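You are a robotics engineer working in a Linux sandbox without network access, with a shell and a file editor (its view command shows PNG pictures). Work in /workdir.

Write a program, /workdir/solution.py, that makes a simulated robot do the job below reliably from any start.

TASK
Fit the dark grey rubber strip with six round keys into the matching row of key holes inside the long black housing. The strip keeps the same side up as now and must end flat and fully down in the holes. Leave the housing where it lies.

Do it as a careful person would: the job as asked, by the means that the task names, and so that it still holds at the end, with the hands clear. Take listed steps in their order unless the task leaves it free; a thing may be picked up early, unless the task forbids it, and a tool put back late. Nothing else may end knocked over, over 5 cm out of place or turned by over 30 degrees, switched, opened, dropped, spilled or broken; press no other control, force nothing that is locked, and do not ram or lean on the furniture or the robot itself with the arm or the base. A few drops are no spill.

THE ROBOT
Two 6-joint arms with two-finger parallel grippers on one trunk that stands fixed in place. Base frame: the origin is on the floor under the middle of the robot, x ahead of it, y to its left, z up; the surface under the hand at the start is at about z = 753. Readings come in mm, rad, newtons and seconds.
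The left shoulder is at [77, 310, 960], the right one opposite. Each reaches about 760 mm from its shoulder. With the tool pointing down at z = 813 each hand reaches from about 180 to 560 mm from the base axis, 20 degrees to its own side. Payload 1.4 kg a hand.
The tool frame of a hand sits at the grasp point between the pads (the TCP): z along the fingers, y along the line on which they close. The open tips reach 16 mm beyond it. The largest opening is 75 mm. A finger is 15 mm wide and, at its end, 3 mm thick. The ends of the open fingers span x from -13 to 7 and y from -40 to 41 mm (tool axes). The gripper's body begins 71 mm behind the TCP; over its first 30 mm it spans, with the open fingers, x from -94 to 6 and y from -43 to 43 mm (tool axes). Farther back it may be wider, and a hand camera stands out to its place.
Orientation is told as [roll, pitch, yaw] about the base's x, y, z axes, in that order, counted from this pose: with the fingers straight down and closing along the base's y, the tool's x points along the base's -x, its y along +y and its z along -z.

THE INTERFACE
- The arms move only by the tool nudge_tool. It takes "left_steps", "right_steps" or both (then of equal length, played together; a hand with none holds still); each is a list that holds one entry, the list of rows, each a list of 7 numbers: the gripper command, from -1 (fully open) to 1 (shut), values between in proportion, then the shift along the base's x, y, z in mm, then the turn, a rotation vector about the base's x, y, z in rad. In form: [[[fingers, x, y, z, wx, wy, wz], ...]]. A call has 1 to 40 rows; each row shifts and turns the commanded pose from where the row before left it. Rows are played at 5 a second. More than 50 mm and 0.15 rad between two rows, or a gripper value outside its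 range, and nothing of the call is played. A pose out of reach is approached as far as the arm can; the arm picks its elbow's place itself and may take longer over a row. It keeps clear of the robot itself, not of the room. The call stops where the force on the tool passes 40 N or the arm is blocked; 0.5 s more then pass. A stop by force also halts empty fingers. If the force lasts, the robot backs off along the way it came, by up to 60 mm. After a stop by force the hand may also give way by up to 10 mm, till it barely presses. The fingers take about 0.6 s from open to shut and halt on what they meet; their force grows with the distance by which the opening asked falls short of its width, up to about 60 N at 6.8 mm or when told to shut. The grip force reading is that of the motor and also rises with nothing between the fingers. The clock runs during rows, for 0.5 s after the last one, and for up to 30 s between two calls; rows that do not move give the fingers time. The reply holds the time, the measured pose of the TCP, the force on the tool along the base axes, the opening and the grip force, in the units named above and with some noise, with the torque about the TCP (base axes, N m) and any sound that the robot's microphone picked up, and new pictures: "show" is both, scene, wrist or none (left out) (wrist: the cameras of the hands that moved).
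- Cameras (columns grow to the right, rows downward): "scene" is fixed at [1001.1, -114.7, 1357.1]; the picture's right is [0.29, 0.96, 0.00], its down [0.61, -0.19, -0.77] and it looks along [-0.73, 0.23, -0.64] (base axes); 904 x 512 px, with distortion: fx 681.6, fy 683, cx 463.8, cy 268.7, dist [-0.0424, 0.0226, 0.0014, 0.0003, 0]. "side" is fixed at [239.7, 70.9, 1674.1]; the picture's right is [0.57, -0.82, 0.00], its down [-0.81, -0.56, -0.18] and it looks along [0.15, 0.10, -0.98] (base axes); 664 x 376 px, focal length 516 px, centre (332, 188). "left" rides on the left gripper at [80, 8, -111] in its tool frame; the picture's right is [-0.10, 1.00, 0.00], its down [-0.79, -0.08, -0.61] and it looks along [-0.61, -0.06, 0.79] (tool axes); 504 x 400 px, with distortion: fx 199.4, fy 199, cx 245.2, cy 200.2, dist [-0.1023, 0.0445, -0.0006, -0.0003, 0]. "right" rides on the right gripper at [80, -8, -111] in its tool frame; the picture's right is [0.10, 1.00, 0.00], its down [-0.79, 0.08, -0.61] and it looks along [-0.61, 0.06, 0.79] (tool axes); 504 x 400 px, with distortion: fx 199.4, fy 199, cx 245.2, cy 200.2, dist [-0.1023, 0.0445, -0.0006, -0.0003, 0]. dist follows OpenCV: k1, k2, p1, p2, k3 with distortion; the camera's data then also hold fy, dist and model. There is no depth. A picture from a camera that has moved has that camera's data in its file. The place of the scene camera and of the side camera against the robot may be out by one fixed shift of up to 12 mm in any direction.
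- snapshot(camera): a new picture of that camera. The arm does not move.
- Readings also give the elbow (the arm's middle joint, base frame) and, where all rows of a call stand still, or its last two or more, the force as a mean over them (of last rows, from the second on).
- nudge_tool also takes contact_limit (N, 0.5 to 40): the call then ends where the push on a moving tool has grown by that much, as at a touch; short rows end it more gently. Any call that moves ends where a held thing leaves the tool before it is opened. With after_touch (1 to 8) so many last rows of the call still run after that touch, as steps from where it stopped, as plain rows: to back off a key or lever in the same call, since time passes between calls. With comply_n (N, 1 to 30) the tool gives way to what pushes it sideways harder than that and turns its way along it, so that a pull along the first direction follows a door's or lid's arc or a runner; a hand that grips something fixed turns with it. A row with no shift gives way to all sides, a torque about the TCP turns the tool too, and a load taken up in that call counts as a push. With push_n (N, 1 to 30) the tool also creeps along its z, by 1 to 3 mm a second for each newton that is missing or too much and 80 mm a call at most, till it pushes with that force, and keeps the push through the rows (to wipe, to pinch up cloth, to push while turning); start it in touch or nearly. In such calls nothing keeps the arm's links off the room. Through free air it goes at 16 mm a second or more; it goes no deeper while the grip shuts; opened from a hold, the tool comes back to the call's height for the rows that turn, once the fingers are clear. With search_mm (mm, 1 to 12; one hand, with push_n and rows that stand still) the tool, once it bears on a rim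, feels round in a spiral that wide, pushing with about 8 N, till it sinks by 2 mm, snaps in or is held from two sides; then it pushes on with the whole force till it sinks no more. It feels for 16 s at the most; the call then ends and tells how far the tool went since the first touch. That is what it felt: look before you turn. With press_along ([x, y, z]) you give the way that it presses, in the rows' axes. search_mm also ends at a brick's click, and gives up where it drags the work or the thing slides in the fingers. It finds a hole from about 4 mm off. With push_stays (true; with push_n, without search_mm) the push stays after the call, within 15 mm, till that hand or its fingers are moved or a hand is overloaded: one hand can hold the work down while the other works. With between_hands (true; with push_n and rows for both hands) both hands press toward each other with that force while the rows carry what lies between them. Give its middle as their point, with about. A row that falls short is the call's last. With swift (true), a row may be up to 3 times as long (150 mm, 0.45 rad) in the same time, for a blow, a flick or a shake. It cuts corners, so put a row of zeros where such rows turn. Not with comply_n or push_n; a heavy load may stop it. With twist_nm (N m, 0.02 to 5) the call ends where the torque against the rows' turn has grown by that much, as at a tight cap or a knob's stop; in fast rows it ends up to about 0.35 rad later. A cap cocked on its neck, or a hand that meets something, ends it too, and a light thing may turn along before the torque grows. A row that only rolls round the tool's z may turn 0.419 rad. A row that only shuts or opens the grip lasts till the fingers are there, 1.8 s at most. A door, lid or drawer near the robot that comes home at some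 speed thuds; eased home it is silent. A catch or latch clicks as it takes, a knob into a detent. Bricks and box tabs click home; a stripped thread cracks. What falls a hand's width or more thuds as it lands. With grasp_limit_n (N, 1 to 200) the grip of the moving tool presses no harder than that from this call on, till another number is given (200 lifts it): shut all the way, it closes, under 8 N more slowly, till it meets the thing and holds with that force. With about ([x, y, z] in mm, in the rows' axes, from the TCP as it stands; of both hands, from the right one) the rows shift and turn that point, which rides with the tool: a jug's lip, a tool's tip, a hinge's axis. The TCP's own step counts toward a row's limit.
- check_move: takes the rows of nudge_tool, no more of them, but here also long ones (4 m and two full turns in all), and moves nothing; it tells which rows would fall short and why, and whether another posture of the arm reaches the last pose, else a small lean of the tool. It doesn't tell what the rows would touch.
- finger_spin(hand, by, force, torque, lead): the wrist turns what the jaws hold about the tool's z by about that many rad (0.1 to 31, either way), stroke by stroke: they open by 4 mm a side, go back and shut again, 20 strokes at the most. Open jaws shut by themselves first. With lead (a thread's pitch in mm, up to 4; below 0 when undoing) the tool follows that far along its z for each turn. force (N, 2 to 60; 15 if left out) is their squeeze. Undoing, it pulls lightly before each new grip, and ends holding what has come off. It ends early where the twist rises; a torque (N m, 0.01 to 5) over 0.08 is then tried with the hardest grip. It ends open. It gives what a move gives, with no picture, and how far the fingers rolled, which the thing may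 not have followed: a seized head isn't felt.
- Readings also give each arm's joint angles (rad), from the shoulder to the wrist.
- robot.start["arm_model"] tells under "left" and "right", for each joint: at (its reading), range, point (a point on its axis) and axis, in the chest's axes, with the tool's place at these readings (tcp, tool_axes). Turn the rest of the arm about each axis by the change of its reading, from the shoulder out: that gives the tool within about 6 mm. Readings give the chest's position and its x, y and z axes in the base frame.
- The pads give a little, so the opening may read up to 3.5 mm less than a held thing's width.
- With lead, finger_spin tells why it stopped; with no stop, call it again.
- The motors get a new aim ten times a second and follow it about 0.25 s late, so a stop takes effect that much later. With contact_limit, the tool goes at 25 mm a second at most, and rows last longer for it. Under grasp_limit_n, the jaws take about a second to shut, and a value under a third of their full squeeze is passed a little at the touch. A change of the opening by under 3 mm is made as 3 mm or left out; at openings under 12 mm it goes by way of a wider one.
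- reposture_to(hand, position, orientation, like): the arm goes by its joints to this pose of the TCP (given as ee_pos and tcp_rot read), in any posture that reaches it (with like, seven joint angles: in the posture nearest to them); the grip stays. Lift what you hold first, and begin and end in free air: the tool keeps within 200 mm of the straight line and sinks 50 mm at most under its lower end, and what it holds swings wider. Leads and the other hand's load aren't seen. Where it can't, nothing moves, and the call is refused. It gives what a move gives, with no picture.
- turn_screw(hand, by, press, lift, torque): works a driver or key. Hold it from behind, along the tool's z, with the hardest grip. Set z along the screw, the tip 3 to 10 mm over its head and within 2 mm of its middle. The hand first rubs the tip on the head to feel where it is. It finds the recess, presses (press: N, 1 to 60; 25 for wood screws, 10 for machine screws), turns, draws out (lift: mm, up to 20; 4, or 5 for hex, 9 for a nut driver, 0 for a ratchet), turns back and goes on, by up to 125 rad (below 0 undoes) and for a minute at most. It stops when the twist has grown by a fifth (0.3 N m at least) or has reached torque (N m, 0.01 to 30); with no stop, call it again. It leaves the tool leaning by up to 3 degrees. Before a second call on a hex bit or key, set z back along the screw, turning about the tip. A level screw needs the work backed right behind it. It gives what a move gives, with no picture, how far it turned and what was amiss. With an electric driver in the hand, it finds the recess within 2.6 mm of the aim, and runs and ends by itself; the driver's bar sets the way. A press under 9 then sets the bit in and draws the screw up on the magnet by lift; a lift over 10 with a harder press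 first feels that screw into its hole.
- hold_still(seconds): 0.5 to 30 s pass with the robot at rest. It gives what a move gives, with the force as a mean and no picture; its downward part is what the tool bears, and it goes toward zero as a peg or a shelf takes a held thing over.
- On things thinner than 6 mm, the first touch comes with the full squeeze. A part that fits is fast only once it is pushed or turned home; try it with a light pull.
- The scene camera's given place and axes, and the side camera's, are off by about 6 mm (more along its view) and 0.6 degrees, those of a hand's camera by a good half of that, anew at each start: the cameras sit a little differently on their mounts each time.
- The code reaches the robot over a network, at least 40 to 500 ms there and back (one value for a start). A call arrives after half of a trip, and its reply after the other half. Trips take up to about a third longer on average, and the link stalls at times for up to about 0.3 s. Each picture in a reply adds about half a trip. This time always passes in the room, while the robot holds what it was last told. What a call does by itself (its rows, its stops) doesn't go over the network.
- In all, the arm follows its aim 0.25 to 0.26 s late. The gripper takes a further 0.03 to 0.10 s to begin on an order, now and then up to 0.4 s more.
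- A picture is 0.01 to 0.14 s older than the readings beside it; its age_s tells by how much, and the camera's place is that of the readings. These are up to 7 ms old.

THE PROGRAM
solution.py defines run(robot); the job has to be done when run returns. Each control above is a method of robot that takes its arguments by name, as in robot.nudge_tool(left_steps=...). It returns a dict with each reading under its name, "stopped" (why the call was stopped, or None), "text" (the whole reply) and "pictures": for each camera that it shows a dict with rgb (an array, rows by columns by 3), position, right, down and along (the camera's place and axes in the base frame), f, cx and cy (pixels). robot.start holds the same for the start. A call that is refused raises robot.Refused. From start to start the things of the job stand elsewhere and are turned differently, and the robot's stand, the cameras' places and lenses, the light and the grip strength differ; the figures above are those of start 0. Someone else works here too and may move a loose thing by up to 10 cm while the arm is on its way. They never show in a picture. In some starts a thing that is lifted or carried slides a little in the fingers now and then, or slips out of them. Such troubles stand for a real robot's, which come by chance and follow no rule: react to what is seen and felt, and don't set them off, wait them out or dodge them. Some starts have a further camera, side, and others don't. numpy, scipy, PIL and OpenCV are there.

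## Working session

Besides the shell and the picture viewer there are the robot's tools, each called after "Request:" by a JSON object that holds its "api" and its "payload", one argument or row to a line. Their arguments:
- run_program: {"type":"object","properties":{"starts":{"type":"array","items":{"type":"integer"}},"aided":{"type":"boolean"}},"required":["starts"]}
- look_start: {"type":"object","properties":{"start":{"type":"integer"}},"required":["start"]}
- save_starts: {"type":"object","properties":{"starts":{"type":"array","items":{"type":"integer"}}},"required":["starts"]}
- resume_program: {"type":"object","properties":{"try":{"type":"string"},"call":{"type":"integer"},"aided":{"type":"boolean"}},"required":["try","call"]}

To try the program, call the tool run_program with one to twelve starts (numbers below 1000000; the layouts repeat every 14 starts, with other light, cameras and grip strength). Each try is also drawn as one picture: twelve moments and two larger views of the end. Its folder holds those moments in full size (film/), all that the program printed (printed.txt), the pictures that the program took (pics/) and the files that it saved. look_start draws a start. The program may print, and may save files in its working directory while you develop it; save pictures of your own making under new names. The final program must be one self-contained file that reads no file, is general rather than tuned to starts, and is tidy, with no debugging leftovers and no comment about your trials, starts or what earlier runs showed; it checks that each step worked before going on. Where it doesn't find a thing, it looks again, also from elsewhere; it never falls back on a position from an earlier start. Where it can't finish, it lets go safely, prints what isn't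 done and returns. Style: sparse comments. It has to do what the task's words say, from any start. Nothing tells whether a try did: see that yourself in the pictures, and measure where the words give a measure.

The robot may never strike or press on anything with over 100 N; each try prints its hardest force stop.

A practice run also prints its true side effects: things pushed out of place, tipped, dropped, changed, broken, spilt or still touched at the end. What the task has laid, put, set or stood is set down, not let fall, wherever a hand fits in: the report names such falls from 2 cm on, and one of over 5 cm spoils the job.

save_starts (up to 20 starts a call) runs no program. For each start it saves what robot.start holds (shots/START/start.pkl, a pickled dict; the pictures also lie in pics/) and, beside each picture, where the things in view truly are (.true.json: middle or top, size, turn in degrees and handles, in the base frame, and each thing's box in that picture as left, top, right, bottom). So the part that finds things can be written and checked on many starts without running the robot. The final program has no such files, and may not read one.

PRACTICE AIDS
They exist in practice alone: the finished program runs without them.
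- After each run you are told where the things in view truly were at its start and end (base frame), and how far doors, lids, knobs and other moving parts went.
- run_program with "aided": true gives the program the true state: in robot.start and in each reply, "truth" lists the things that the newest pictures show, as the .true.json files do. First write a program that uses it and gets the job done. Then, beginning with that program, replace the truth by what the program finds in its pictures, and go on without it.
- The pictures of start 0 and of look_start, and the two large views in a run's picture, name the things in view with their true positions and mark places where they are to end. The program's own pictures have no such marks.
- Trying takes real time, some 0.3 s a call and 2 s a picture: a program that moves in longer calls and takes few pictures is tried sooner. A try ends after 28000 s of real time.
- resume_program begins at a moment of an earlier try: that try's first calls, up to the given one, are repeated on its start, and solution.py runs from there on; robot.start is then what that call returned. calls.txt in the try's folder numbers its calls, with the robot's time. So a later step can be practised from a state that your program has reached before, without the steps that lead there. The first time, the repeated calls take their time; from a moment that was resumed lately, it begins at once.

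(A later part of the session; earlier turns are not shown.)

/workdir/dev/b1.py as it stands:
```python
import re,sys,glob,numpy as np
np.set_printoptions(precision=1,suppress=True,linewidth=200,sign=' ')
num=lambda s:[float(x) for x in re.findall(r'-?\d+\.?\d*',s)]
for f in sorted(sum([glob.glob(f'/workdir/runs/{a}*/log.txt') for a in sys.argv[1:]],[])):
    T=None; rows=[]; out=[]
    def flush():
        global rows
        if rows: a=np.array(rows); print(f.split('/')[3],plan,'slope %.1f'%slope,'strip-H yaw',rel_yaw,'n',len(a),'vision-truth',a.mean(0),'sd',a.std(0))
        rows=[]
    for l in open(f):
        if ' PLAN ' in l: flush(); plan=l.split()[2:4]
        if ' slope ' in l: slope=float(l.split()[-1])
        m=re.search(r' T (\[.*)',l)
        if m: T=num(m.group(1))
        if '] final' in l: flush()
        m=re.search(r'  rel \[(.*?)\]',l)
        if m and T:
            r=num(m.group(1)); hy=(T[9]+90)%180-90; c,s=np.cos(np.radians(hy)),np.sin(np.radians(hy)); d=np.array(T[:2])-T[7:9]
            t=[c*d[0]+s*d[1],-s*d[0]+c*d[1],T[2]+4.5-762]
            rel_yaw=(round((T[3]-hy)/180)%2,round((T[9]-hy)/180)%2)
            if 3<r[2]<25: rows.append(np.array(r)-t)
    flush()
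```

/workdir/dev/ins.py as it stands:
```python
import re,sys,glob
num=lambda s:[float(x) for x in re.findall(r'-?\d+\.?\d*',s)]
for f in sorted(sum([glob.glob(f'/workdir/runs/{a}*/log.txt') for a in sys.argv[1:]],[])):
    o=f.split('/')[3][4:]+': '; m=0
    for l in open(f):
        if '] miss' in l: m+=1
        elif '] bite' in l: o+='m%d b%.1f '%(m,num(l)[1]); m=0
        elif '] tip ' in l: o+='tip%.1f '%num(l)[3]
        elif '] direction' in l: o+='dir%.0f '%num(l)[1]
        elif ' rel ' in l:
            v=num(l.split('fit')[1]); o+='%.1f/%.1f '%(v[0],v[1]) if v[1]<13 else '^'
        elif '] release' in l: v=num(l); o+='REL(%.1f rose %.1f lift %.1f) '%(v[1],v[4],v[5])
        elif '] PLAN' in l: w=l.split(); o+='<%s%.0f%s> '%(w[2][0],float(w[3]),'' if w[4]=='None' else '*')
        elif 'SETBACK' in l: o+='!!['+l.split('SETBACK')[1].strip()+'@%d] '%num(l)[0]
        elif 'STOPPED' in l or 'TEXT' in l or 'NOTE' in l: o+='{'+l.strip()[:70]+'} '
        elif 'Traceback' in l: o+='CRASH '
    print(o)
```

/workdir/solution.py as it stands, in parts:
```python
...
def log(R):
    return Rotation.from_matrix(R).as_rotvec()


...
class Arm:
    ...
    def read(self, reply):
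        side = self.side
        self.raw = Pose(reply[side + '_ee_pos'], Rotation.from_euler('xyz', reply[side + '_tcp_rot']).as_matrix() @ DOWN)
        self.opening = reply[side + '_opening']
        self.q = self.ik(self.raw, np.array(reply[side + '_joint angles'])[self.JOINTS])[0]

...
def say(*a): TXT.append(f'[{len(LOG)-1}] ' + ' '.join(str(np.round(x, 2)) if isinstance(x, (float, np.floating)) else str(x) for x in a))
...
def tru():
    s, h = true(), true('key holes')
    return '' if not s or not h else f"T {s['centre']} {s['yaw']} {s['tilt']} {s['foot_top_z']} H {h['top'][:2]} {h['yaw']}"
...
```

Request:
{"api": "run_program", "payload": {
  "starts": [12,5,0,17,15,25,20,24],
  "aided": true
}}

```text
start 12: the program ran to its end; ended at 286 s after 196 calls; force stops 0; side effects: none; picture: runs/025_start12/film.png
truly, at the start (base frame, mm): silicone key strip middle [473.0, 63.0, 757.0], turned -147.0 degrees; key holes top [493.0, -117.0, 755.0], turned 163.0 degrees; lot card middle [416.0, -250.0, 761.0], turned -90.0 degrees; panel housing middle [499.0, -97.0, 768.0], turned 163.0 degrees; key strip tray middle [540.0, -250.0, 771.0], turned -92.0 degrees; circuit board middle [464.0, -407.0, 793.0], turned -135.0 degrees; circuit board middle [479.0, -399.0, 766.0], turned -105.0 degrees; circuit board middle [466.0, -426.0, 783.0], turned -93.0 degrees; circuit board middle [511.0, -396.0, 765.0], turned -149.0 degrees; circuit board middle [523.0, -404.0, 784.0], turned -115.0 degrees; circuit board middle [546.0, -401.0, 772.0], turned 94.0 degrees; circuit board middle [493.0, -449.0, 774.0], turned -126.0 degrees; circuit board middle [528.0, -469.0, 774.0], turned -139.0 degrees; circuit board middle [599.0,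 -396.0, 771.0], turned -84.0 degrees; inspection stamp middle [450.0, 185.0, 792.0], turned 0.0 degrees; circuit board middle [551.0, -475.0, 776.0], turned -115.0 degrees
truly, at the end (base frame, mm): silicone key strip middle [493.0, -117.0, 760.0], turned 163.0 degrees; key holes top [492.0, -118.0, 755.0], turned 163.0 degrees; circuit board middle [464.0, -407.0, 793.0], turned -135.0 degrees; circuit board middle [466.0, -426.0, 783.0], turned -93.0 degrees; lot card middle [416.0, -250.0, 761.0], turned -90.0 degrees; circuit board middle [479.0, -399.0, 766.0], turned -105.0 degrees; circuit board middle [493.0, -449.0, 774.0], turned -126.0 degrees; circuit board middle [511.0, -396.0, 765.0], turned -149.0 degrees; circuit board middle [523.0, -404.0, 784.0], turned -115.0 degrees; circuit board middle [528.0, -469.0, 774.0], turned -139.0 degrees; inspection stamp middle [450.0, 185.0, 792.0], turned 0.0 degrees; circuit board middle [546.0, -401.0, 772.0], turned 94.0 degrees; circuit board middle [551.0, -475.0, 776.0], turned -115.0 degrees; key strip tray middle [540.0, -250.0, 771.0], turned -92.0 degrees; circuit board middle [578.0, -476.0, 777.0], turned -142.0 degrees; circuit board middle [599.0, -396.0, 771.0], turned -84.0 degrees
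The strip is seated.

start 5: the program ran to its end; ended at 178 s after 126 calls; force stops 0; side effects: none; picture: runs/025_start5/film.png
truly, at the start (base frame, mm): silicone key strip middle [428.0, 99.0, 757.0], turned 132.0 degrees; key holes top [499.0, -22.0, 755.0], turned 2.0 degrees; inspection stamp middle [450.0, 185.0, 792.0], turned 0.0 degrees; ink pad middle [585.0, 192.0, 761.0], turned -90.0 degrees; lot card middle [416.0, -250.0, 761.0], turned -90.0 degrees; panel housing middle [500.0, -43.0, 768.0], turned 2.0 degrees; key strip tray middle [540.0, -250.0, 771.0], turned -92.0 degrees; circuit board middle [464.0, -407.0, 793.0], turned -135.0 degrees; tester mains plug middle [745.0, 238.0, 819.0], turned 0.0 degrees; circuit board middle [479.0, -399.0, 766.0], turned -105.0 degrees; circuit board middle [466.0, -426.0, 783.0], turned -93.0 degrees; circuit board middle [511.0, -396.0, 765.0], turned -149.0 degrees
truly, at the end (base frame, mm): silicone key strip middle [498.0, -23.0, 760.0], turned -178.0 degrees; key holes top [499.0, -22.0, 755.0], turned 2.0 degrees; circuit board middle [464.0, -407.0, 793.0], turned -135.0 degrees; circuit board middle [466.0, -426.0, 783.0], turned -93.0 degrees; lot card middle [416.0, -250.0, 761.0], turned -90.0 degrees; circuit board middle [479.0, -399.0, 766.0], turned -105.0 degrees; circuit board middle [493.0, -449.0, 774.0], turned -126.0 degrees; circuit board middle [511.0, -396.0, 765.0], turned -149.0 degrees; circuit board middle [523.0, -404.0, 784.0], turned -115.0 degrees; circuit board middle [528.0, -469.0, 774.0], turned -139.0 degrees; circuit board middle [546.0, -401.0, 772.0], turned 94.0 degrees; inspection stamp middle [450.0, 185.0, 792.0], turned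 0.0 degrees; circuit board middle [551.0, -475.0, 776.0], turned -115.0 degrees; key strip tray middle [540.0, -250.0, 771.0], turned -92.0 degrees; circuit board middle [578.0, -476.0, 777.0], turned -142.0 degrees; circuit board middle [599.0, -396.0, 771.0], turned -84.0 degrees
The strip is seated.

start 0: the program ran to its end; ended at 188 s after 147 calls; force stops 0; side effects: none; picture: runs/025_start0/film.png
truly, at the start (base frame, mm): silicone key strip middle [497.0, 40.0, 757.0], turned 34.0 degrees; key holes top [507.0, -85.0, 755.0], turned -15.0 degrees; lot card middle [416.0, -250.0, 761.0], turned -90.0 degrees; panel housing middle [501.0, -105.0, 768.0], turned -15.0 degrees; key strip tray middle [540.0, -250.0, 771.0], turned -92.0 degrees; circuit board middle [464.0, -407.0, 793.0], turned -135.0 degrees; circuit board middle [479.0, -399.0, 766.0], turned -105.0 degrees; circuit board middle [466.0, -426.0, 783.0], turned -93.0 degrees; circuit board middle [511.0, -396.0, 765.0], turned -149.0 degrees; circuit board middle [523.0, -404.0, 784.0], turned -115.0 degrees; circuit board middle [546.0, -401.0, 772.0], turned 94.0 degrees; circuit board middle [493.0, -449.0, 774.0], turned -126.0 degrees; inspection stamp middle [450.0, 185.0, 792.0], turned 0.0 degrees; circuit board middle [599.0, -396.0, 771.0], turned -84.0 degrees; circuit board middle [528.0, -469.0, 774.0], turned -139.0 degrees; circuit board middle [551.0, -475.0, 776.0], turned -115.0 degrees
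truly, at the end (base frame, mm): silicone key strip middle [506.0, -85.0, 760.0], turned -16.0 degrees; key holes top [507.0, -84.0, 755.0], turned -16.0 degrees; circuit board middle [464.0, -407.0, 793.0], turned -135.0 degrees; circuit board middle [466.0, -426.0, 783.0], turned -93.0 degrees; lot card middle [416.0, -250.0, 761.0], turned -90.0 degrees; circuit board middle [479.0, -399.0, 766.0], turned -105.0 degrees; circuit board middle [493.0, -449.0, 774.0], turned -126.0 degrees; circuit board middle [511.0, -396.0, 765.0], turned -149.0 degrees; circuit board middle [523.0, -404.0, 784.0], turned -115.0 degrees; circuit board middle [528.0, -469.0, 774.0], turned -139.0 degrees; inspection stamp middle [450.0, 185.0, 792.0], turned 0.0 degrees; circuit board middle [546.0, -401.0, 772.0], turned 94.0 degrees; circuit board middle [551.0, -475.0, 776.0], turned -115.0 degrees; key strip tray middle [540.0, -250.0, 771.0], turned -92.0 degrees; circuit board middle [599.0, -396.0, 771.0], turned -84.0 degrees; ink pad middle [585.0, 192.0, 761.0], turned -90.0 degrees
truly, parts that move: tester lid turns from 0 (shut) to 100 (open) degrees: -0 at the start, -0 to -0 on the way, -0 at the end
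The strip is seated.

start 17: the program ran to its end; ended at 119 s after 101 calls; force stops 0; side effects: none; picture: runs/025_start17/film.png
truly, at the start (base frame, mm): silicone key strip middle [449.0, 76.0, 757.0], turned -167.0 degrees; key holes top [441.0, -61.0, 755.0], turned -171.0 degrees; panel housing middle [437.0, -40.0, 768.0], turned -171.0 degrees; lot card middle [366.0, -250.0, 761.0], turned -90.0 degrees; key strip tray middle [490.0, -250.0, 771.0], turned -92.0 degrees; inspection stamp middle [400.0, 185.0, 792.0], turned 0.0 degrees; circuit board middle [414.0, -407.0, 793.0], turned -135.0 degrees; circuit board middle [429.0, -399.0, 766.0], turned -105.0 degrees; ink pad middle [535.0, 192.0, 761.0], turned -90.0 degrees; circuit board middle [416.0, -426.0, 783.0], turned -93.0 degrees; circuit board middle [461.0, -396.0, 765.0], turned -149.0 degrees; circuit board middle [473.0, -404.0, 784.0], turned -115.0 degrees
truly, at the end (base frame, mm): silicone key strip middle [441.0, -60.0, 760.0], turned -171.0 degrees; key holes top [441.0, -61.0, 755.0], turned -171.0 degrees; circuit board middle [414.0, -407.0, 793.0], turned -135.0 degrees; circuit board middle [416.0, -426.0, 783.0], turned -93.0 degrees; circuit board middle [429.0, -399.0, 766.0], turned -105.0 degrees; lot card middle [366.0, -250.0, 761.0], turned -90.0 degrees; circuit board middle [461.0, -396.0, 765.0], turned -149.0 degrees; circuit board middle [473.0, -404.0, 784.0], turned -115.0 degrees; circuit board middle [452.0, -473.0, 776.0], turned -39.0 degrees; circuit board middle [478.0, -469.0, 774.0], turned -139.0 degrees; circuit board middle [496.0, -401.0, 772.0], turned 94.0 degrees; inspection stamp middle [400.0, 185.0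, 792.0], turned 0.0 degrees; circuit board middle [501.0, -475.0, 776.0], turned -115.0 degrees; circuit board middle [528.0, -476.0, 777.0], turned -142.0 degrees; key strip tray middle [490.0, -250.0, 771.0], turned -92.0 degrees; circuit board middle [549.0, -396.0, 771.0], turned -84.0 degrees
The strip is seated.

start 15: the program ran to its end; ended at 104 s after 91 calls; force stops 0; side effects: none; picture: runs/025_start15/film.png
truly, at the start (base frame, mm): silicone key strip middle [423.0, 28.0, 757.0], turned 18.0 degrees; key holes top [435.0, -105.0, 755.0], turned 167.0 degrees; inspection stamp middle [400.0, 185.0, 792.0], turned 0.0 degrees; lot card middle [366.0, -250.0, 761.0], turned -90.0 degrees; panel housing middle [440.0, -84.0, 768.0], turned 167.0 degrees; ink pad middle [535.0, 192.0, 761.0], turned -90.0 degrees; key strip tray middle [490.0, -250.0, 771.0], turned -92.0 degrees; circuit board middle [414.0, -407.0, 793.0], turned -135.0 degrees; circuit board middle [429.0, -399.0, 766.0], turned -105.0 degrees; circuit board middle [416.0, -426.0, 783.0], turned -93.0 degrees; circuit board middle [461.0, -396.0, 765.0], turned -149.0 degrees; circuit board middle [473.0, -404.0, 784.0], turned -115.0 degrees; circuit board middle [496.0, -401.0, 772.0], turned 94.0 degrees; circuit board middle [443.0, -449.0, 774.0], turned -126.0 degrees; tester mains plug middle [695.0, 238.0, 819.0], turned 0.0 degrees; green tested bin middle [700.0, 20.0, 783.0], turned -91.0 degrees
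truly, at the end (base frame, mm): silicone key strip middle [435.0, -105.0, 760.0], turned -12.0 degrees; key holes top [434.0, -105.0, 755.0], turned 167.0 degrees; circuit board middle [414.0, -407.0, 793.0], turned -135.0 degrees; circuit board middle [416.0, -426.0, 783.0], turned -93.0 degrees; circuit board middle [429.0, -399.0, 766.0], turned -105.0 degrees; circuit board middle [443.0, -449.0, 774.0], turned -126.0 degrees; lot card middle [366.0, -250.0, 761.0], turned -90.0 degrees; circuit board middle [461.0, -396.0, 765.0], turned -149.0 degrees; circuit board middle [473.0, -404.0, 784.0], turned -115.0 degrees; circuit board middle [478.0, -469.0, 774.0], turned -139.0 degrees; circuit board middle [496.0, -401.0, 772.0], turned 94.0 degrees; inspection stamp middle [400.0, 185.0, 792.0], turned 0.0 degrees; circuit board middle [501.0, -475.0, 776.0], turned -115.0 degrees; circuit board middle [528.0, -476.0, 777.0], turned -142.0 degrees; key strip tray middle [490.0, -250.0, 771.0], turned -92.0 degrees; circuit board middle [549.0, -396.0, 771.0], turned -84.0 degrees
The strip is seated.

start 25: the program ran to its end; ended at 62 s after 51 calls; force stops 0; side effects: none; picture: runs/025_start25/film.png
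truly, at the start (base frame, mm): silicone key strip middle [343.0, 102.0, 757.0], turned 25.0 degrees; key holes top [420.0, 12.0, 755.0], turned 0.0 degrees; inspection stamp middle [350.0, 235.0, 792.0], turned 0.0 degrees; lot card middle [316.0, -200.0, 761.0], turned -90.0 degrees; panel housing middle [420.0, -9.0, 768.0], turned 0.0 degrees; ink pad middle [485.0, 242.0, 761.0], turned -90.0 degrees; key strip tray middle [440.0, -200.0, 771.0], turned -92.0 degrees; circuit board middle [364.0, -357.0, 793.0], turned -135.0 degrees; circuit board middle [379.0, -349.0, 766.0], turned -105.0 degrees; circuit board middle [411.0, -346.0, 765.0], turned -149.0 degrees; circuit board middle [366.0, -376.0, 783.0], turned -93.0 degrees; circuit board middle [423.0, -354.0, 784.0], turned -115.0 degrees; circuit board middle [446.0, -351.0, 772.0], turned 94.0 degrees; tester mains plug middle [645.0, 288.0, 819.0], turned 0.0 degrees; green tested bin middle [650.0, 70.0, 783.0], turned -91.0 degrees; circuit board middle [393.0, -399.0, 774.0], turned -126.0 degrees
truly, at the end (base frame, mm): silicone key strip middle [419.0, 13.0, 760.0], turned 0.0 degrees; key holes top [419.0, 14.0, 755.0], turned 0.0 degrees; circuit board middle [364.0, -357.0, 793.0], turned -135.0 degrees; circuit board middle [366.0, -376.0, 783.0], turned -93.0 degrees; circuit board middle [393.0, -399.0, 774.0], turned -126.0 degrees; circuit board middle [379.0, -349.0, 766.0], turned -105.0 degrees; circuit board middle [402.0, -423.0, 776.0], turned -39.0 degrees; circuit board middle [423.0, -354.0, 784.0], turned -115.0 degrees; circuit board middle [428.0, -419.0, 774.0], turned -139.0 degrees; circuit board middle [411.0, -346.0, 765.0], turned -149.0 degrees; inspection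 stamp middle [350.0, 235.0, 792.0], turned 0.0 degrees; circuit board middle [451.0, -425.0, 776.0], turned -115.0 degrees; circuit board middle [446.0, -351.0, 772.0], turned 94.0 degrees; circuit board middle [478.0, -426.0, 777.0], turned -142.0 degrees; lot card middle [316.0, -200.0, 761.0], turned -90.0 degrees; circuit board middle [499.0, -346.0, 771.0], turned -84.0 degrees
The strip is seated.

start 20: the program ran to its end; ended at 125 s after 103 calls; force stops 0; side effects: none; picture: runs/025_start20/film.png
truly, at the start (base frame, mm): silicone key strip middle [511.0, 132.0, 757.0], turned 0.0 degrees; key holes top [489.0, -9.0, 755.0], turned 5.0 degrees; inspection stamp middle [450.0, 235.0, 792.0], turned 0.0 degrees; lot card middle [416.0, -200.0, 761.0], turned -90.0 degrees; panel housing middle [491.0, -30.0, 768.0], turned 5.0 degrees; ink pad middle [585.0, 242.0, 761.0], turned -90.0 degrees; key strip tray middle [540.0, -200.0, 771.0], turned -92.0 degrees; circuit board middle [464.0, -357.0, 793.0], turned -135.0 degrees; circuit board middle [479.0, -349.0, 766.0], turned -105.0 degrees; circuit board middle [466.0, -376.0, 783.0], turned -93.0 degrees; circuit board middle [511.0, -346.0, 765.0], turned -149.0 degrees; circuit board middle [523.0, -354.0, 784.0], turned -115.0 degrees; circuit board middle [546.0, -351.0, 772.0], turned 94.0 degrees; circuit board middle [493.0, -399.0, 774.0], turned -126.0 degrees; circuit board middle [599.0, -346.0, 771.0], turned -84.0 degrees; circuit board middle [528.0, -419.0, 774.0], turned -139.0 degrees
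truly, at the end (base frame, mm): silicone key strip middle [488.0, -8.0, 760.0], turned 5.0 degrees; key holes top [489.0, -7.0, 755.0], turned 5.0 degrees; circuit board middle [464.0, -357.0, 793.0], turned -135.0 degrees; circuit board middle [466.0, -376.0, 783.0], turned -93.0 degrees; circuit board middle [493.0, -399.0, 774.0], turned -126.0 degrees; circuit board middle [479.0, -349.0, 766.0], turned -105.0 degrees; inspection stamp middle [450.0, 235.0, 792.0], turned 0.0 degrees; circuit board middle [511.0, -346.0, 765.0], turned -149.0 degrees; circuit board middle [523.0, -354.0, 784.0], turned -115.0 degrees; lot card middle [416.0, -200.0, 761.0], turned -90.0 degrees; circuit board middle [528.0, -419.0, 774.0], turned -139.0 degrees; circuit board middle [551.0, -425.0, 776.0], turned -115.0 degrees; circuit board middle [546.0, -351.0, 772.0], turned 94.0 degrees; circuit board middle [578.0, -426.0, 777.0], turned -142.0 degrees; circuit board middle [599.0, -346.0, 771.0], turned -84.0 degrees; key strip tray middle [540.0, -200.0, 771.0], turned -92.0 degrees
The strip is seated.

start 24: the program ran to its end; ended at 174 s after 127 calls; force stops 0; side effects: none; picture: runs/025_start24/film.png
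truly, at the start (base frame, mm): silicone key strip middle [473.0, 105.0, 757.0], turned -121.0 degrees; key holes top [487.0, 2.0, 755.0], turned 6.0 degrees; lot card middle [416.0, -200.0, 761.0], turned -90.0 degrees; inspection stamp middle [450.0, 235.0, 792.0], turned 0.0 degrees; panel housing middle [489.0, -19.0, 768.0], turned 6.0 degrees; key strip tray middle [540.0, -200.0, 771.0], turned -92.0 degrees; circuit board middle [464.0, -357.0, 793.0], turned -135.0 degrees; circuit board middle [466.0, -376.0, 783.0], turned -93.0 degrees; circuit board middle [479.0, -349.0, 766.0], turned -105.0 degrees; circuit board middle [511.0, -346.0, 765.0], turned -149.0 degrees; ink pad middle [585.0, 242.0, 761.0], turned -90.0 degrees; circuit board middle [523.0, -354.0, 784.0], turned -115.0 degrees; circuit board middle [546.0, -351.0, 772.0], turned 94.0 degrees; circuit board middle [493.0, -399.0, 774.0], turned -126.0 degrees; circuit board middle [528.0, -419.0, 774.0], turned -139.0 degrees; circuit board middle [599.0, -346.0, 771.0], turned -84.0 degrees
truly, at the end (base frame, mm): silicone key strip middle [485.0, 7.0, 760.0], turned -176.0 degrees; key holes top [485.0, 6.0, 755.0], turned 4.0 degrees; circuit board middle [464.0, -357.0, 793.0], turned -135.0 degrees; circuit board middle [466.0, -376.0, 783.0], turned -93.0 degrees; circuit board middle [493.0, -399.0, 774.0], turned -126.0 degrees; circuit board middle [479.0, -349.0, 766.0], turned -105.0 degrees; circuit board middle [511.0, -346.0, 765.0], turned -149.0 degrees; inspection stamp middle [450.0, 235.0, 792.0], turned 0.0 degrees; circuit board middle [523.0, -354.0, 784.0], turned -115.0 degrees; lot card middle [416.0, -200.0, 761.0], turned -90.0 degrees; circuit board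 middle [528.0, -419.0, 774.0], turned -139.0 degrees; circuit board middle [551.0, -425.0, 776.0], turned -115.0 degrees; circuit board middle [546.0, -351.0, 772.0], turned 94.0 degrees; circuit board middle [578.0, -426.0, 777.0], turned -142.0 degrees; key strip tray middle [540.0, -200.0, 771.0], turned -92.0 degrees; circuit board middle [599.0, -346.0, 771.0], turned -84.0 degrees
The strip is seated.
```

```bash
cd /workdir && python dev/ins.py 025 && grep -h direction runs/025*/log.txt | sed -E 's/ +/ /g' | awk '{printf "%s/%s(%s) ", $3,$4,$9}'; echo; python dev/b1.py 025 2>&1 | tail -3; cat > dev/clean.py <<'E'
import re
s=''.join(open(f'/workdir/src/{n}.py').read() for n in ('a_base','b_vision','c_arm','d_job'))
s=''.join(l for l in s.splitlines(True) if not re.match(r'\s*say\(',l) and '# dev' not in l)
open('/workdir/solution.py','w').write(s)
compile(s,'s','exec'); assert 'say(' not in s and 'tru(' not in s
print(len(s.splitlines()),'lines; longest',max(map(len,s.splitlines())))
E
python - <<'E'
import pickle,numpy as np
import re,glob
G={}
for f in glob.glob('/workdir/runs/025*/log.txt'):
    for l in open(f):
        if '] fingers' in l:
            v=[float(x) for x in re.findall(r'-?\d+\.?\d*',l)]
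            G.setdefault((round(v[1]/4)*4,round(v[2]/4)*4),[]).append(v[5])
for k,v in sorted(G.items()): print(k,len(v),'%.2f'%np.sqrt(np.mean(np.square(v))))
E
```

```text
start0: <r8*> <r8*> !![the strip is not where it was seen@17] <r8*> !![the strip is not where it was seen@23] <r8*> dir9 tip15.5 m8 b7.4 m1 b7.4 m2 b6.7 <r8> dir5 tip13.3 m4 b3.1 ^^^^^^^1.6/11.5 0.7/9.1 0.6/5.4 0.5/4.1 REL(17.7 rose 3.7 lift 0.9) 1.1/0.5 
start12: <r17> <r8*> dir-2 tip16.3 m3 b3.4 m4 b4.8 <r8> dir-6 tip23.1 m24 b5.7 m7 b3.3 ^^^1.2/9.3 0.6/7.6 1.6/6.8 0.6/6.8 1.4/6.2 0.9/5.6 0.3/0.8 4.6/7.5 3.0/10.8 0.5/8.7 1.4/6.5 2.8/10.6 0.9/7.8 2.0/7.2 1.8/9.6 1.1/7.2 2.0/10.3 0.5/7.2 0.4/3.9 REL(17.8 rose 5.0 lift 1.1) 1.0/0.3 
start15: <r8> <r8> dir12 tip11.8 m5 b6.7 m2 b3.0 ^^0.6/8.3 1.9/7.5 0.7/7.8 1.2/6.3 0.4/7.0 2.0/6.7 0.5/7.1 2.0/7.3 0.6/7.8 2.2/7.2 0.9/6.8 0.8/1.2 0.4/1.6 0.4/1.7 0.6/3.7 REL(16.2 rose 5.6 lift -0.0) 1.0/0.8 
start17: <l14> <l11> !![the strip is not where it was seen@13] <l14> dir-6 tip21.6 m10 b8.8 m10 b3.2 ^^^0.5/10.9 0.6/4.9 0.5/4.6 REL(17.8 rose 2.9 lift 1.0) 1.2/0.6 
start20: <r14*> <r14*> dir17 tip19.3 m4 b4.4 <r14> dir8 tip16.9 m5 b2.7 ^^2.6/8.7 1.2/8.2 0.8/7.1 0.3/3.7 REL(17.7 rose 3.0 lift 1.0) 1.4/0.0 
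start24: <r17*> <r14*> !![the strip is not where it was seen@19] <r14*> dir-13 tip17.2 m4 b4.3 {[53] STOPPED stopped in row 8 (left hand): the held thing left the too} !![the left arm was stopped@53] <r14> dir-7 tip20.1 m8 b3.3 ^^2.5/6.5 1.5/7.3 1.0/8.5 0.5/8.5 0.3/6.4 0.4/3.8 REL(17.9 rose 5.0 lift 5.3) REL(18.0 rose 4.3 lift 0.3) 0.7/0.2 
start25: <l8> <l8> dir6 tip19.6 m2 b3.5 ^^2.0/9.0 1.2/4.4 REL(17.8 rose 3.8 lift 0.4) 1.3/0.7 
start5: <r17*> <r11*> !![the strip is not where it was seen@19] <r11*> dir-5 tip13.6 m3 b3.2 m3 b4.1 <r11> dir-7 tip18.5 m3 b3.2 ^^^1.5/7.2 1.2/6.9 0.8/9.0 0.4/5.5 0.4/4.5 REL(17.9 rose 4.3 lift 1.1) 1.1/0.2 
8.89/5.04(37.0) 5.3/2.16(-15.0) -2.13/-2.6(-147.0) -5.82/-3.51(161.0) 11.9/6.71(18.0) -5.78/-2.32(-171.0) 17.38/3.97(0.0) 8.38/4.98(6.0) -12.66/-1.22(-122.0) -7.04/-4.77(-174.0) 5.94/2.6(25.0) -4.6/-5.54(132.0) -6.85/-3.21(-179.0) 
    if rows: a=np.array(rows); print(f.split('/')[3],plan,'slope %.1f'%slope,'strip-H yaw',rel_yaw,'n',len(a),'vision-truth',a.mean(0),'sd',a.std(0))
                                                                       ^^^^^
NameError: name 'slope' is not defined. Did you mean: 'slice'?
(0, 0) 1 0.10
(0, 16) 1 0.40
(0, 32) 3 0.70
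(16, 0) 1 0.20
(16, 16) 16 0.76
(16, 20) 7 0.67
(16, 32) 12 2.91
(20, 0) 1 5.20
(20, 16) 6 0.51
(32, 0) 2 8.10
(32, 16) 14 1.92
```

```bash
cd /workdir; ls; ls dev src; wc -l src/*; cat src/a_base.py src/b_vision.py
```

```text
dev
pics
runs
shots
solution.py
src
start0
dev:
BA.pkl
D.pkl
D2.pkl
L.py
M.pkl
S.pkl
V.pkl
arm.py
b1.py
ba.py
base.py
brief.sh
cam.py
clean.py
cs.pkl
devtools.py
e1.py
e2.py
e3.py
e4.py
e5.py
e6.py
e7.py
f1.py
fr.py
ins.py
j1.py
j2.py
j3.py
j4.py
j5.py
j6.py
j7.py
j8.py
j9.py
k1.py
k2.py
k3.py
k4.py
k5.py
k6.py
lg.sh
lib.py
m1.py
m2.py
m3.py
m4.py
m5.py
m6.py
m7.py
mk.sh
p1.py
r2.py
reach.py
s1.py
s2.py
src_023
src_024
sub.py
t1.py
t10.py
t2.py
t3.py
t4.py
t5.py
t6.py
t7.py
t8.py
t9.py
view.py
vis0.py
vis1.py
wm.py
x1.py
x2.py
x3.py
x4.py
x5.py

src:
a_base.py
b_vision.py
c_arm.py
d_job.py
   82 src/a_base.py
  145 src/b_vision.py
  159 src/c_arm.py
  383 src/d_job.py
  769 total
"""Fits the six-key rubber strip into the key holes of the black housing."""
import cv2
import numpy as np
from scipy import ndimage
from scipy.optimize import least_squares
from scipy.spatial import cKDTree
from scipy.spatial.transform import Rotation

norm = np.linalg.norm
EX, EY, EZ = np.eye(3)
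DOWN = np.diag([-1.0, 1.0, -1.0])
TABLE = 753.0
HIGH = TABLE + 110  # the tool travels clear of everything from here up
GREEN = 0.8  # least greenness of the mat
TOP = 9.0  # height of the strip
SEAT = 2.2  # height of its top over the housing's floor, when it is fully down
WIDTH = 16.0
BITE = 3.3  # how far the fingertips reach below its top
ROLL = 0.1  # lean of the hand away from the housing's wall
WIDE, NARROW = 33.0, 21.0  # openings of the fingers
CARRY = 42.0  # the strip is carried no higher than this
TIP = np.array([7.0, 0.0, 16.0])  # the fingers' lowest corner in the tool frame

# The parts' round marks in mm: x along the row, y toward the housing's near wall, z up.
ROW = np.array([-56.45, -33.6, -11.45, 11.45, 33.6, 56.45])
HOLES = [(x, 0, 0) for x in (-56.2, -33.6, -11.7, 11.2, 33.5, 56.7)]
POSTS = [(-69.5, 0.4, 5.2), (69.9, 0.3, 4.9), (-23.6, -7.6, 5.2), (-23.6, 6.9, 5.1), (23.5, -7.6, 5.2),
         (23.4, 6.9, 5.1), (-36.1, -34.3, 5.6), (1.3, -34.5, 5.5), (37.6, -34.4, 5.2), (-108.8, -35.4, 21.4),
         (-57.3, -35.3, 21.4), (108.4, -38.5, 19.1), (-110.9, 6.6, 18.2), (-80.6, 6.6, 20.3), (80, 4.5, 20)]
CELLS = [(x, y, 2.6) for x in (-26.55, -7.35, 9.3, 27.5) for y in (-30.15, -40.05)]
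RINGS = [(39.1, -25.4, 2.1), (39.2, -42.2, 2.2), (-39.2, -21.4, -1.9)]
UNEVEN = np.array([0.2, -0.03, -0.17, -0.17, -0.03, 0.2])  # the keys' shift toward one end of the strip
STRIP = [('key', x * EX) for x in ROW]
HOUSING = [(kind, np.array(mark, float)) for kind, marks in
           (('hole', HOLES), ('post', POSTS), ('cell', CELLS), ('ring', RINGS)) for mark in marks]
# How each mark looks: half its patch, and nested discs as (radius, depth, shade).
LOOKS = {'key': (7.2, [(6.15, 0, -1), (4.6, 1.1, 0), (2.6, 0.1, 0.5)]),
         'hole': (8.0, [(5.55, 0, 0), (5.3, 2.0, 1)]),
         'post': (3.8, [(2.8, 0, 1), (1.0, 0, 0)]),
         'ring': (4.4, [(3.8, 0, 1), (2.4, 0, 0)]),
         'cell': (6.0, [(6.7, 0, 1), (4.85, 0, 0), (4.2, 0, 1), (2.0, 0, 0)])}


class Setback(Exception):
    """A step did not work; the job is taken up again from what is seen."""


def rot(vector):
    return cv2.Rodrigues(np.asarray(vector, float))[0]


def log(R):
    return Rotation.from_matrix(R).as_rotvec()


class Pose:
    def __init__(self, p, R=np.eye(3)):
        self.p, self.R = np.asarray(p, float), R

    def __matmul__(self, other):
        if isinstance(other, Pose):
            return Pose(self @ other.p, self.R @ other.R)
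        return np.asarray(other, float) @ self.R.T + self.p

    def __add__(self, shift):
        return Pose(self.p + shift, self.R)

    @property
    def inv(self):
        return Pose(-self.p @ self.R, self.R.T)

    @property
    def yaw(self):
        return np.arctan2(self.R[1, 0], self.R[0, 0])

    def flat(self, near=0.0):
        """Laid level, and turned end for end if that brings its yaw closer to `near`."""
        return Pose(self.p, rot(EZ * (near + (self.yaw - near + np.pi / 2) % np.pi - np.pi / 2)))


HALF_TURN = Pose([0, 0, 0], rot(EZ * np.pi))


class View:
    """A picture with its camera; finds the parts by their round marks."""

    def __init__(self, picture, correction=Pose([0, 0, 0])):
        u, _, v = np.linalg.svd(np.array([picture['right'], picture['down'], picture['along']], float).T)
        self.pose = correction @ Pose(picture['position'], u @ v)
        self.focus = np.array([picture['f'], picture.get('fy', picture['f'])])
        self.centre = np.array([picture['cx'], picture['cy']])
        self.dist = picture.get('dist', [0] * 5)
        rgb = np.asarray(picture['rgb'], np.float32)
        self.size = np.array(rgb.shape[1::-1])
        self.grey = np.sqrt(rgb.mean(2) + 4)
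        self.green = (rgb[..., 1] - (rgb[..., 0] + rgb[..., 2]) / 2) / np.sqrt(rgb.mean(2) + 10)

    def project(self, points):
        local = self.pose.inv @ points
        depth = np.maximum(local[..., 2], 1.0)
        x, y = local[..., 0] / depth, local[..., 1] / depth
        k1, k2, p1, p2, k3 = self.dist
        r = x * x + y * y
        gain = 1 + r * (k1 + r * (k2 + r * k3))
        return np.stack([x * gain + 2 * p1 * x * y + p2 * (r + 2 * x * x),
                         y * gain + 2 * p2 * x * y + p1 * (r + 2 * y * y)], -1) * self.focus + self.centre

    def sample(self, image, points):
        uv = np.clip(self.project(points), -10, 5000).astype(np.float32)
        return cv2.remap(image, uv[..., 0], uv[..., 1], cv2.INTER_CUBIC, borderMode=cv2.BORDER_REPLICATE)

    def shows(self, points):
        uv = self.project(points)
        return ((uv > 3) & (uv < self.size - 4)).all(-1)

    def shows_mat(self, points):
        return self.shows(points) & (self.sample(self.green, points) > GREEN)

    def draw(self, kind, plane, pitch):
        """A mark at the plane's origin as this camera would see it, laid back onto the plane."""
        size, discs = LOOKS[kind]
        offsets = np.arange(-int(size / pitch), int(size / pitch) + 1) * pitch
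        eye = plane.inv @ self.pose.p
        mark, rim = 0.0, None
        for radius, depth, shade in discs:
            x, y = np.meshgrid(offsets - depth * eye[0] / eye[2], offsets - depth * eye[1] / eye[2])
            out = norm([x, y / 1.1], 3.4, axis=0) if kind == 'cell' else np.hypot(x, y)
            cover = np.clip((radius - out) / pitch + 0.5, 0, 1)
            rim = cover if rim is None else rim
            mark = mark + (shade - mark) * cover
        blur = np.clip(0.7 / norm(self.project(plane @ np.eye(3)[:2]) - self.project(plane.p), axis=1), 0.4, 1.2) / pitch
        return cv2.GaussianBlur((mark * rim).astype(np.float32), (0, 0), sigmaX=blur[0], sigmaY=blur[1])

    def response(self, kind, plane, reach, pitch):
        """How well a mark matches at each place of a plane; gives the map and the places."""
        mark = self.draw(kind, plane, pitch)
        n = len(mark) // 2
        xs, ys = [np.arange(-k, k + 1) * pitch for k in (np.broadcast_to(reach, 2) / pitch).astype(int) + n]
        places = plane @ np.stack(np.broadcast_arrays(xs[None], ys[:, None], 0.0), -1)
        patch = self.sample(self.green if kind == 'hole' else self.grey, places)
        match = cv2.matchTemplate(patch - patch.mean(), mark, cv2.TM_CCOEFF_NORMED)
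        places = places[n:-n, n:-n]
        valid = self.shows(places)
        if kind in ('key', 'hole'):
            valid &= (self.sample(self.green, places) > GREEN) == (kind == 'hole')
        return match * valid, places

    def spot(self, kind, plane, reach):
        match, places = self.response(kind, plane, reach, 0.25)
        j, i = np.unravel_index(match.argmax(), match.shape)
        if match[j, i] < 0.6 or not (0 < i < match.shape[1] - 1 and 0 < j < match.shape[0] - 1):
            return None
        shift = [(c - a) / (2 * (2 * b - a - c) + 1e-9) for a, b, c in (match[j, i - 1:i + 2], match[j - 1:j + 2, i])]
        return self.project(places[j, i] + plane.R[:, :2] @ shift * 0.25), match[j, i]

    def solve(self, marks, pixels, guess, prior, give):
        """The pose that puts these marks on these pixels, turned from the prior as far as `give` allows."""
        def pose(x):
            return guess @ Pose(x[:3], rot(x[3:]))

        def misses(x):
            return np.r_[(self.project(pose(x) @ marks) - pixels).ravel() / 0.2, log(prior.T @ pose(x).R) / give]

        def robust(z):
            rho = np.array([np.log1p(z / 4) * 4, 1 / (1 + z / 4), -0.25 / (1 + z / 4) ** 2])
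            rho[:, -3:] = [z[-3:], [1] * 3, [0] * 3]
            return rho

        scale = [1, 1, 1, 0.01, 0.01, 0.01]
        x = least_squares(misses, np.zeros(6), loss='soft_l1', x_scale=scale, max_nfev=20).x
        best = least_squares(misses, x, loss=robust, x_scale=scale, max_nfev=20)
        return pose(best.x), norm(best.fun[:-3].reshape(-1, 2), axis=1) * 0.2

    def fit(self, model, guess, give, reach=0.0, prior=None):
        """Fits a part that lies within `reach` of the guess. The result carries a score."""
        prior = guess.R if prior is None else prior
        if reach:
            votes = sum(ndimage.maximum_filter(np.maximum(self.response(kind, guess @ Pose(mark), reach, 0.5)[0], 0.4), 7)
                        for kind, mark in model)
            j, i = np.unravel_index(ndimage.gaussian_filter(votes, 2, mode='nearest').argmax(), votes.shape)
            guess = guess @ Pose([(i - len(votes) // 2) * 0.5, (j - len(votes) // 2) * 0.5, 0])
        for window in (3.5, 2.0, 1.5):
            seen = [(mark, *hit) for kind, mark in model if (hit := self.spot(kind, guess @ Pose(mark), window))]
            if len(seen) < 4:
                return None
            marks, pixels, quality = map(np.array, zip(*seen))
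            guess, misses = self.solve(marks, pixels, guess, prior, np.array(give))
        guess.marks, guess.score = marks[misses < 0.8], quality[misses < 0.8].sum()
        guess.misses = misses  # dev
        return guess if len(guess.marks) >= 4 else None

    def rows(self, kind, plane, reach):
        """The likeliest rows of six marks about a plane."""
        match, places = self.response(kind, plane, reach, 0.8)
        peaks = (match == ndimage.maximum_filter(match, 11)) & (match > 0.45)
        order = np.argsort(-match[peaks])[:200]
        points, weights = places[peaks][order], match[peaks][order]
        a, b = np.triu_indices(len(points), 1)
        spans, chains = points[b] - points[a], []
        for first, last in [(0, 5), (0, 4), (1, 5), (0, 3), (1, 4), (2, 5)]:
            length = ROW[last] - ROW[first]
            fits = np.abs(norm(spans, axis=1) / length - 1) < 0.15
            chains.append(points[a[fits], None] + spans[fits, None] * ((ROW - ROW[first]) / length)[:, None])
        chains = np.concatenate(chains)
        if not len(chains):
            return
        gaps, nearest = cKDTree(points).query(chains)
        scores = (weights[nearest] * np.clip(1.3 - gaps / 3, 0, 1)).sum(1)
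        for _ in range(4):
            k = scores.argmax()
            if scores[k] < 2.2:
                return
            along, hit = (chains[k, -1] - chains[k, 0]) @ plane.R, gaps[k] < 3
            guess = Pose(chains[k].mean(0), plane.R @ rot(EZ * np.arctan2(along[1], along[0])))
            yield self.solve(np.outer(ROW[hit], EX), self.project(points[nearest[k, hit]]), guess, guess.R,
                             np.array([0.02, 0.05, 1]))[0], guess.R
            scores[norm(chains.mean(1) - guess.p, axis=1) < 6] = 0

    def find_strip(self, plane, reach):
        fits = [self.fit(STRIP, guess, (0.02, 0.05, 1), prior=R) for guess, R in self.rows('key', plane, reach)]
        return max((f for f in fits if f and len(f.marks) >= 5), key=lambda f: f.score, default=None)

    def find_housing(self, plane, reach):
        fits = [self.fit(HOUSING, guess @ end, (0.05, 0.05, 1), prior=R @ end.R)
                for guess, R in self.rows('hole', plane, reach) for end in (Pose([0, 0, 0]), HALF_TURN)]
        return max((f for f in fits if f and len(f.marks) >= 11), key=lambda f: f.score, default=None)
```

```bash
cd /workdir; cat src/c_arm.py; cat dev/clean.py dev/mk.sh dev/sub.py
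```

```text
class Arm:
    """One arm. Its poses are levelled by the housing's floor, and its joints' friction is allowed for."""
    JOINTS = [0, 1, 3, 4, 5, 6]
    FRICTION = np.array([2.8, 14.0, 5.5, 2.5, 3.3, 4.5]) / 1000  # how far each joint trails its command, in rad

    def __init__(self, robot, side):
        self.robot, self.side = robot, side
        start, joints = robot.start, self.JOINTS
        model = start['arm_model'][side]
        chest = Pose(start['chest position'], Rotation.from_matrix(np.array(start['chest axes']).T).as_matrix())
        self.at, self.limits = np.array(model['at'])[joints], np.array(model['range'])[joints]
        self.points = chest @ np.array(model['point'])[joints]
        self.axes = np.array(model['axis'])[joints] @ chest.R.T
        self.axes /= norm(self.axes, axis=1)[:, None]
        self.tool = chest @ Pose(model['tcp'], Rotation.from_matrix(np.array(model['tool_axes']).T).as_matrix())
        self.sag, self.trim, self.moves = np.zeros(6), np.zeros(6), 0
        self.lean = np.eye(3)
        self.tip = TIP
        self.housing = None
        self.read(start)
        self.grip_to(self.opening)
        self.aim = self.raw

    def fk(self, q):
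        link, axes, points = Pose([0, 0, 0]), [], []
        for axis, point, angle in zip(self.axes, self.points, q - self.at):
            axes.append(link.R @ axis)
            points.append(link @ point)
            turn = rot(axis * angle)
            link = link @ Pose(point - turn @ point, turn)
        tool = link @ self.tool
        return tool, np.vstack([np.cross(axes, tool.p - points).T, np.transpose(axes)])

    def ik(self, raw, q=None):
        q = self.q if q is None else q
        weight = np.array([1, 1, 1, 200, 200, 200.0])
        for _ in range(30):
            tool, J = self.fk(q)
            miss = np.r_[raw.p - tool.p, log(raw.R @ tool.R.T)] * weight
            if norm(miss) < 0.01:
                break
            J = J * weight[:, None]
            step = J.T @ np.linalg.solve(J @ J.T + 10 * np.eye(6), miss)
            q = np.clip(q + step * min(1, 0.4 / np.abs(step).max()), *self.limits.T)
        return q, norm(miss) < 0.5

    def swing(self, p):
        away = p - self.points[0]
        return rot(EZ * np.arctan2(away[1], away[0]))

    def skew(self, p):
        return self.swing(p) @ self.lean @ self.swing(p).T

    def unlevelled(self, pose):
        return Pose(pose.p, self.skew(pose.p).T @ pose.R)

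    @property
    def pose(self):
        return Pose(self.raw.p, self.skew(self.raw.p) @ self.raw.R)

    def level(self, flat):
        """Takes a pose that truly lies flat as the measure of the readings' lean; gives it corrected."""
        before, swing = self.pose, self.swing(self.raw.p)
        self.lean = swing.T @ rot(np.cross(flat.R[:, 2], EZ)) @ swing @ self.lean
        return self.pose @ before.inv @ flat

    def reaches(self, pose, bend=0.6):
        q, ok = self.ik(self.unlevelled(pose))
        return ok and q[2] > bend and np.all(np.abs(q - self.limits.mean(1)) < np.ptp(self.limits, axis=1) / 2 - 0.04)

    def nearest(self, pose):
        """This pose, drawn toward the shoulder till it is within reach."""
        for _ in range(30):
            if self.reaches(pose):
                break
            pose = pose + self.swing(pose.p) @ (-8 * EX)
        return pose

    def grasp(self, tilt, bite=BITE, roll=0.0):
        """The tool's pose in the strip's frame."""
        hand = rot(-EY * tilt) @ DOWN
        return Pose([0, 0, 0], rot(EX * roll)) @ Pose(np.array([-4, 0, -bite]) - hand @ self.tip, hand)

    def read(self, reply):
        side = self.side
        self.raw = Pose(reply[side + '_ee_pos'], Rotation.from_euler('xyz', reply[side + '_tcp_rot']).as_matrix() @ DOWN)
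        self.opening = reply[side + '_opening']
        self.q = self.ik(self.raw, np.array(reply[side + '_joint angles'])[self.JOINTS])[0]

    def play(self, rows, **options):
        grip = float(np.clip(self.grip, -1, 1))
        reply = self.robot.nudge_tool(**{self.side + '_steps': [[[grip, *map(float, row)] for row in rows]]}, **options)
        self.read(reply)
        if reply['stopped'] or 'out of reach' in reply['text']:
            self.aim = self.raw
            if np.any(rows):
                raise Setback('the %s arm was stopped' % self.side)
        return reply

    def send(self, aim, step=30.0):
        """Takes the command in a straight line to this aim."""
        shift, turn = aim.p - self.aim.p, log(aim.R @ self.aim.R.T)
        n = int(np.clip(np.ceil(max(norm(shift) / step, norm(turn) / min(0.13, step / 150))), 1, 40))
        self.aim = aim
        self.play([np.r_[shift, turn] / n] * n)

    def move(self, pose, step=30.0, free=True):
        """Moves the tool itself to this pose. Where it may touch something, a miss is made up only a little."""
        raw = self.unlevelled(pose)
        goal, ok = self.ik(raw)
        if not ok:
            raise Setback('a pose is out of reach')
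        back = log(self.raw.R @ raw.R.T)
        share = min(1.0, 15 / max(norm(raw.p - self.raw.p), 200 * norm(back), 1e-6))
        last_leg = goal - self.ik(Pose(raw.p + (self.raw.p - raw.p) * share, rot(back * share) @ raw.R), goal)[0]
        way = np.sign(last_leg) * (np.abs(last_leg) > [0.0005, 0.001, 0.001, 0.002, 0.0015, 0.003])
        middle = self.sag if free else self.sag + self.trim
        lag = np.clip(self.ik(self.aim)[0] - self.q, middle - self.FRICTION, middle + self.FRICTION)
        lead = np.where(way != 0, middle + way * self.FRICTION, lag)
        self.send(self.fk(np.clip(goal + lead, *self.limits.T))[0], step)
        miss = np.clip(goal - self.q, -0.015, 0.015) * (way != 0)
        if free:
            self.moves += 1
            self.sag, self.trim = np.clip(self.sag + max(0.35, 0.8 / self.moves) * miss, -0.03, 0.03), np.zeros(6)
        else:
            self.trim = np.clip(self.trim + 0.3 * miss, -0.007, 0.007)
        say('      mv', self.raw.p - raw.p, 'bend', self.q[2], self.sag * 1000, self.trim * 1000)

    def rise(self, height, step=30.0):
        for _ in range(5):
            if self.raw.p[2] > height - 4:
                return
            self.move(self.nearest(self.pose + (height - self.raw.p[2]) * EZ), step)
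        raise Setback('the %s arm does not rise' % self.side)

    def touch(self, depth):
        """Goes down in short steps till the tool no longer follows."""
        heights = [self.raw.p[2]]
        for _ in range(int(depth / 2) + 4):
            self.send(self.aim + -2 * EZ)
            heights.append(self.raw.p[2])
            if len(heights) > 4 and heights[-5] - heights[-1] < 2.5 and heights[-3] - heights[-1] < 0.9:
                say('touch', np.diff(heights))
                return
        raise Setback('nothing was touched')

    def grip_to(self, opening):
        """Sets the opening that goes with the next move."""
        self.grip = 1 - opening / 37.5

    def fingers(self, opening, rows=5, **options):
        before = self.raw.p, self.opening  # dev
        self.grip_to(opening)
        self.play(np.zeros((rows, 6)), **options)
        say('fingers', before[1], self.opening, self.raw.p - before[0])

    def look(self):
        return View(self.play(np.zeros((1, 6)), show='wrist')['pictures'][self.side], self.pose @ self.raw.inv)
import re
s=''.join(open(f'/workdir/src/{n}.py').read() for n in ('a_base','b_vision','c_arm','d_job'))
s=''.join(l for l in s.splitlines(True) if not re.match(r'\s*say\(',l) and '# dev' not in l)
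open('/workdir/solution.py','w').write(s)
compile(s,'s','exec'); assert 'say(' not in s and 'tru(' not in s
print(len(s.splitlines()),'lines; longest',max(map(len,s.splitlines())))
#!/bin/bash
cd /workdir; cat src/a_base.py src/b_vision.py src/c_arm.py "$@" dev/devtools.py > solution.py; python -c "import ast;ast.parse(open('/workdir/solution.py').read())"
def sub(f,a,b):
    f='/workdir/src/'+{'A':'a_base','B':'b_vision','C':'c_arm','D':'d_job'}[f]+'.py'
    s=open(f).read(); assert s.count(a)==1,(f,s.count(a),a); open(f,'w').write(s.replace(a,b))
def cut(f,a,b,new):
    f='/workdir/src/'+{'A':'a_base','B':'b_vision','C':'c_arm','D':'d_job'}[f]+'.py'
    s=open(f).read(); assert s.count(a)==1,(f,s.count(a),a); i=s.index(a); j=s.index(b,i+1) if b else len(s); open(f,'w').write(s[:i]+new+s[j:])
```

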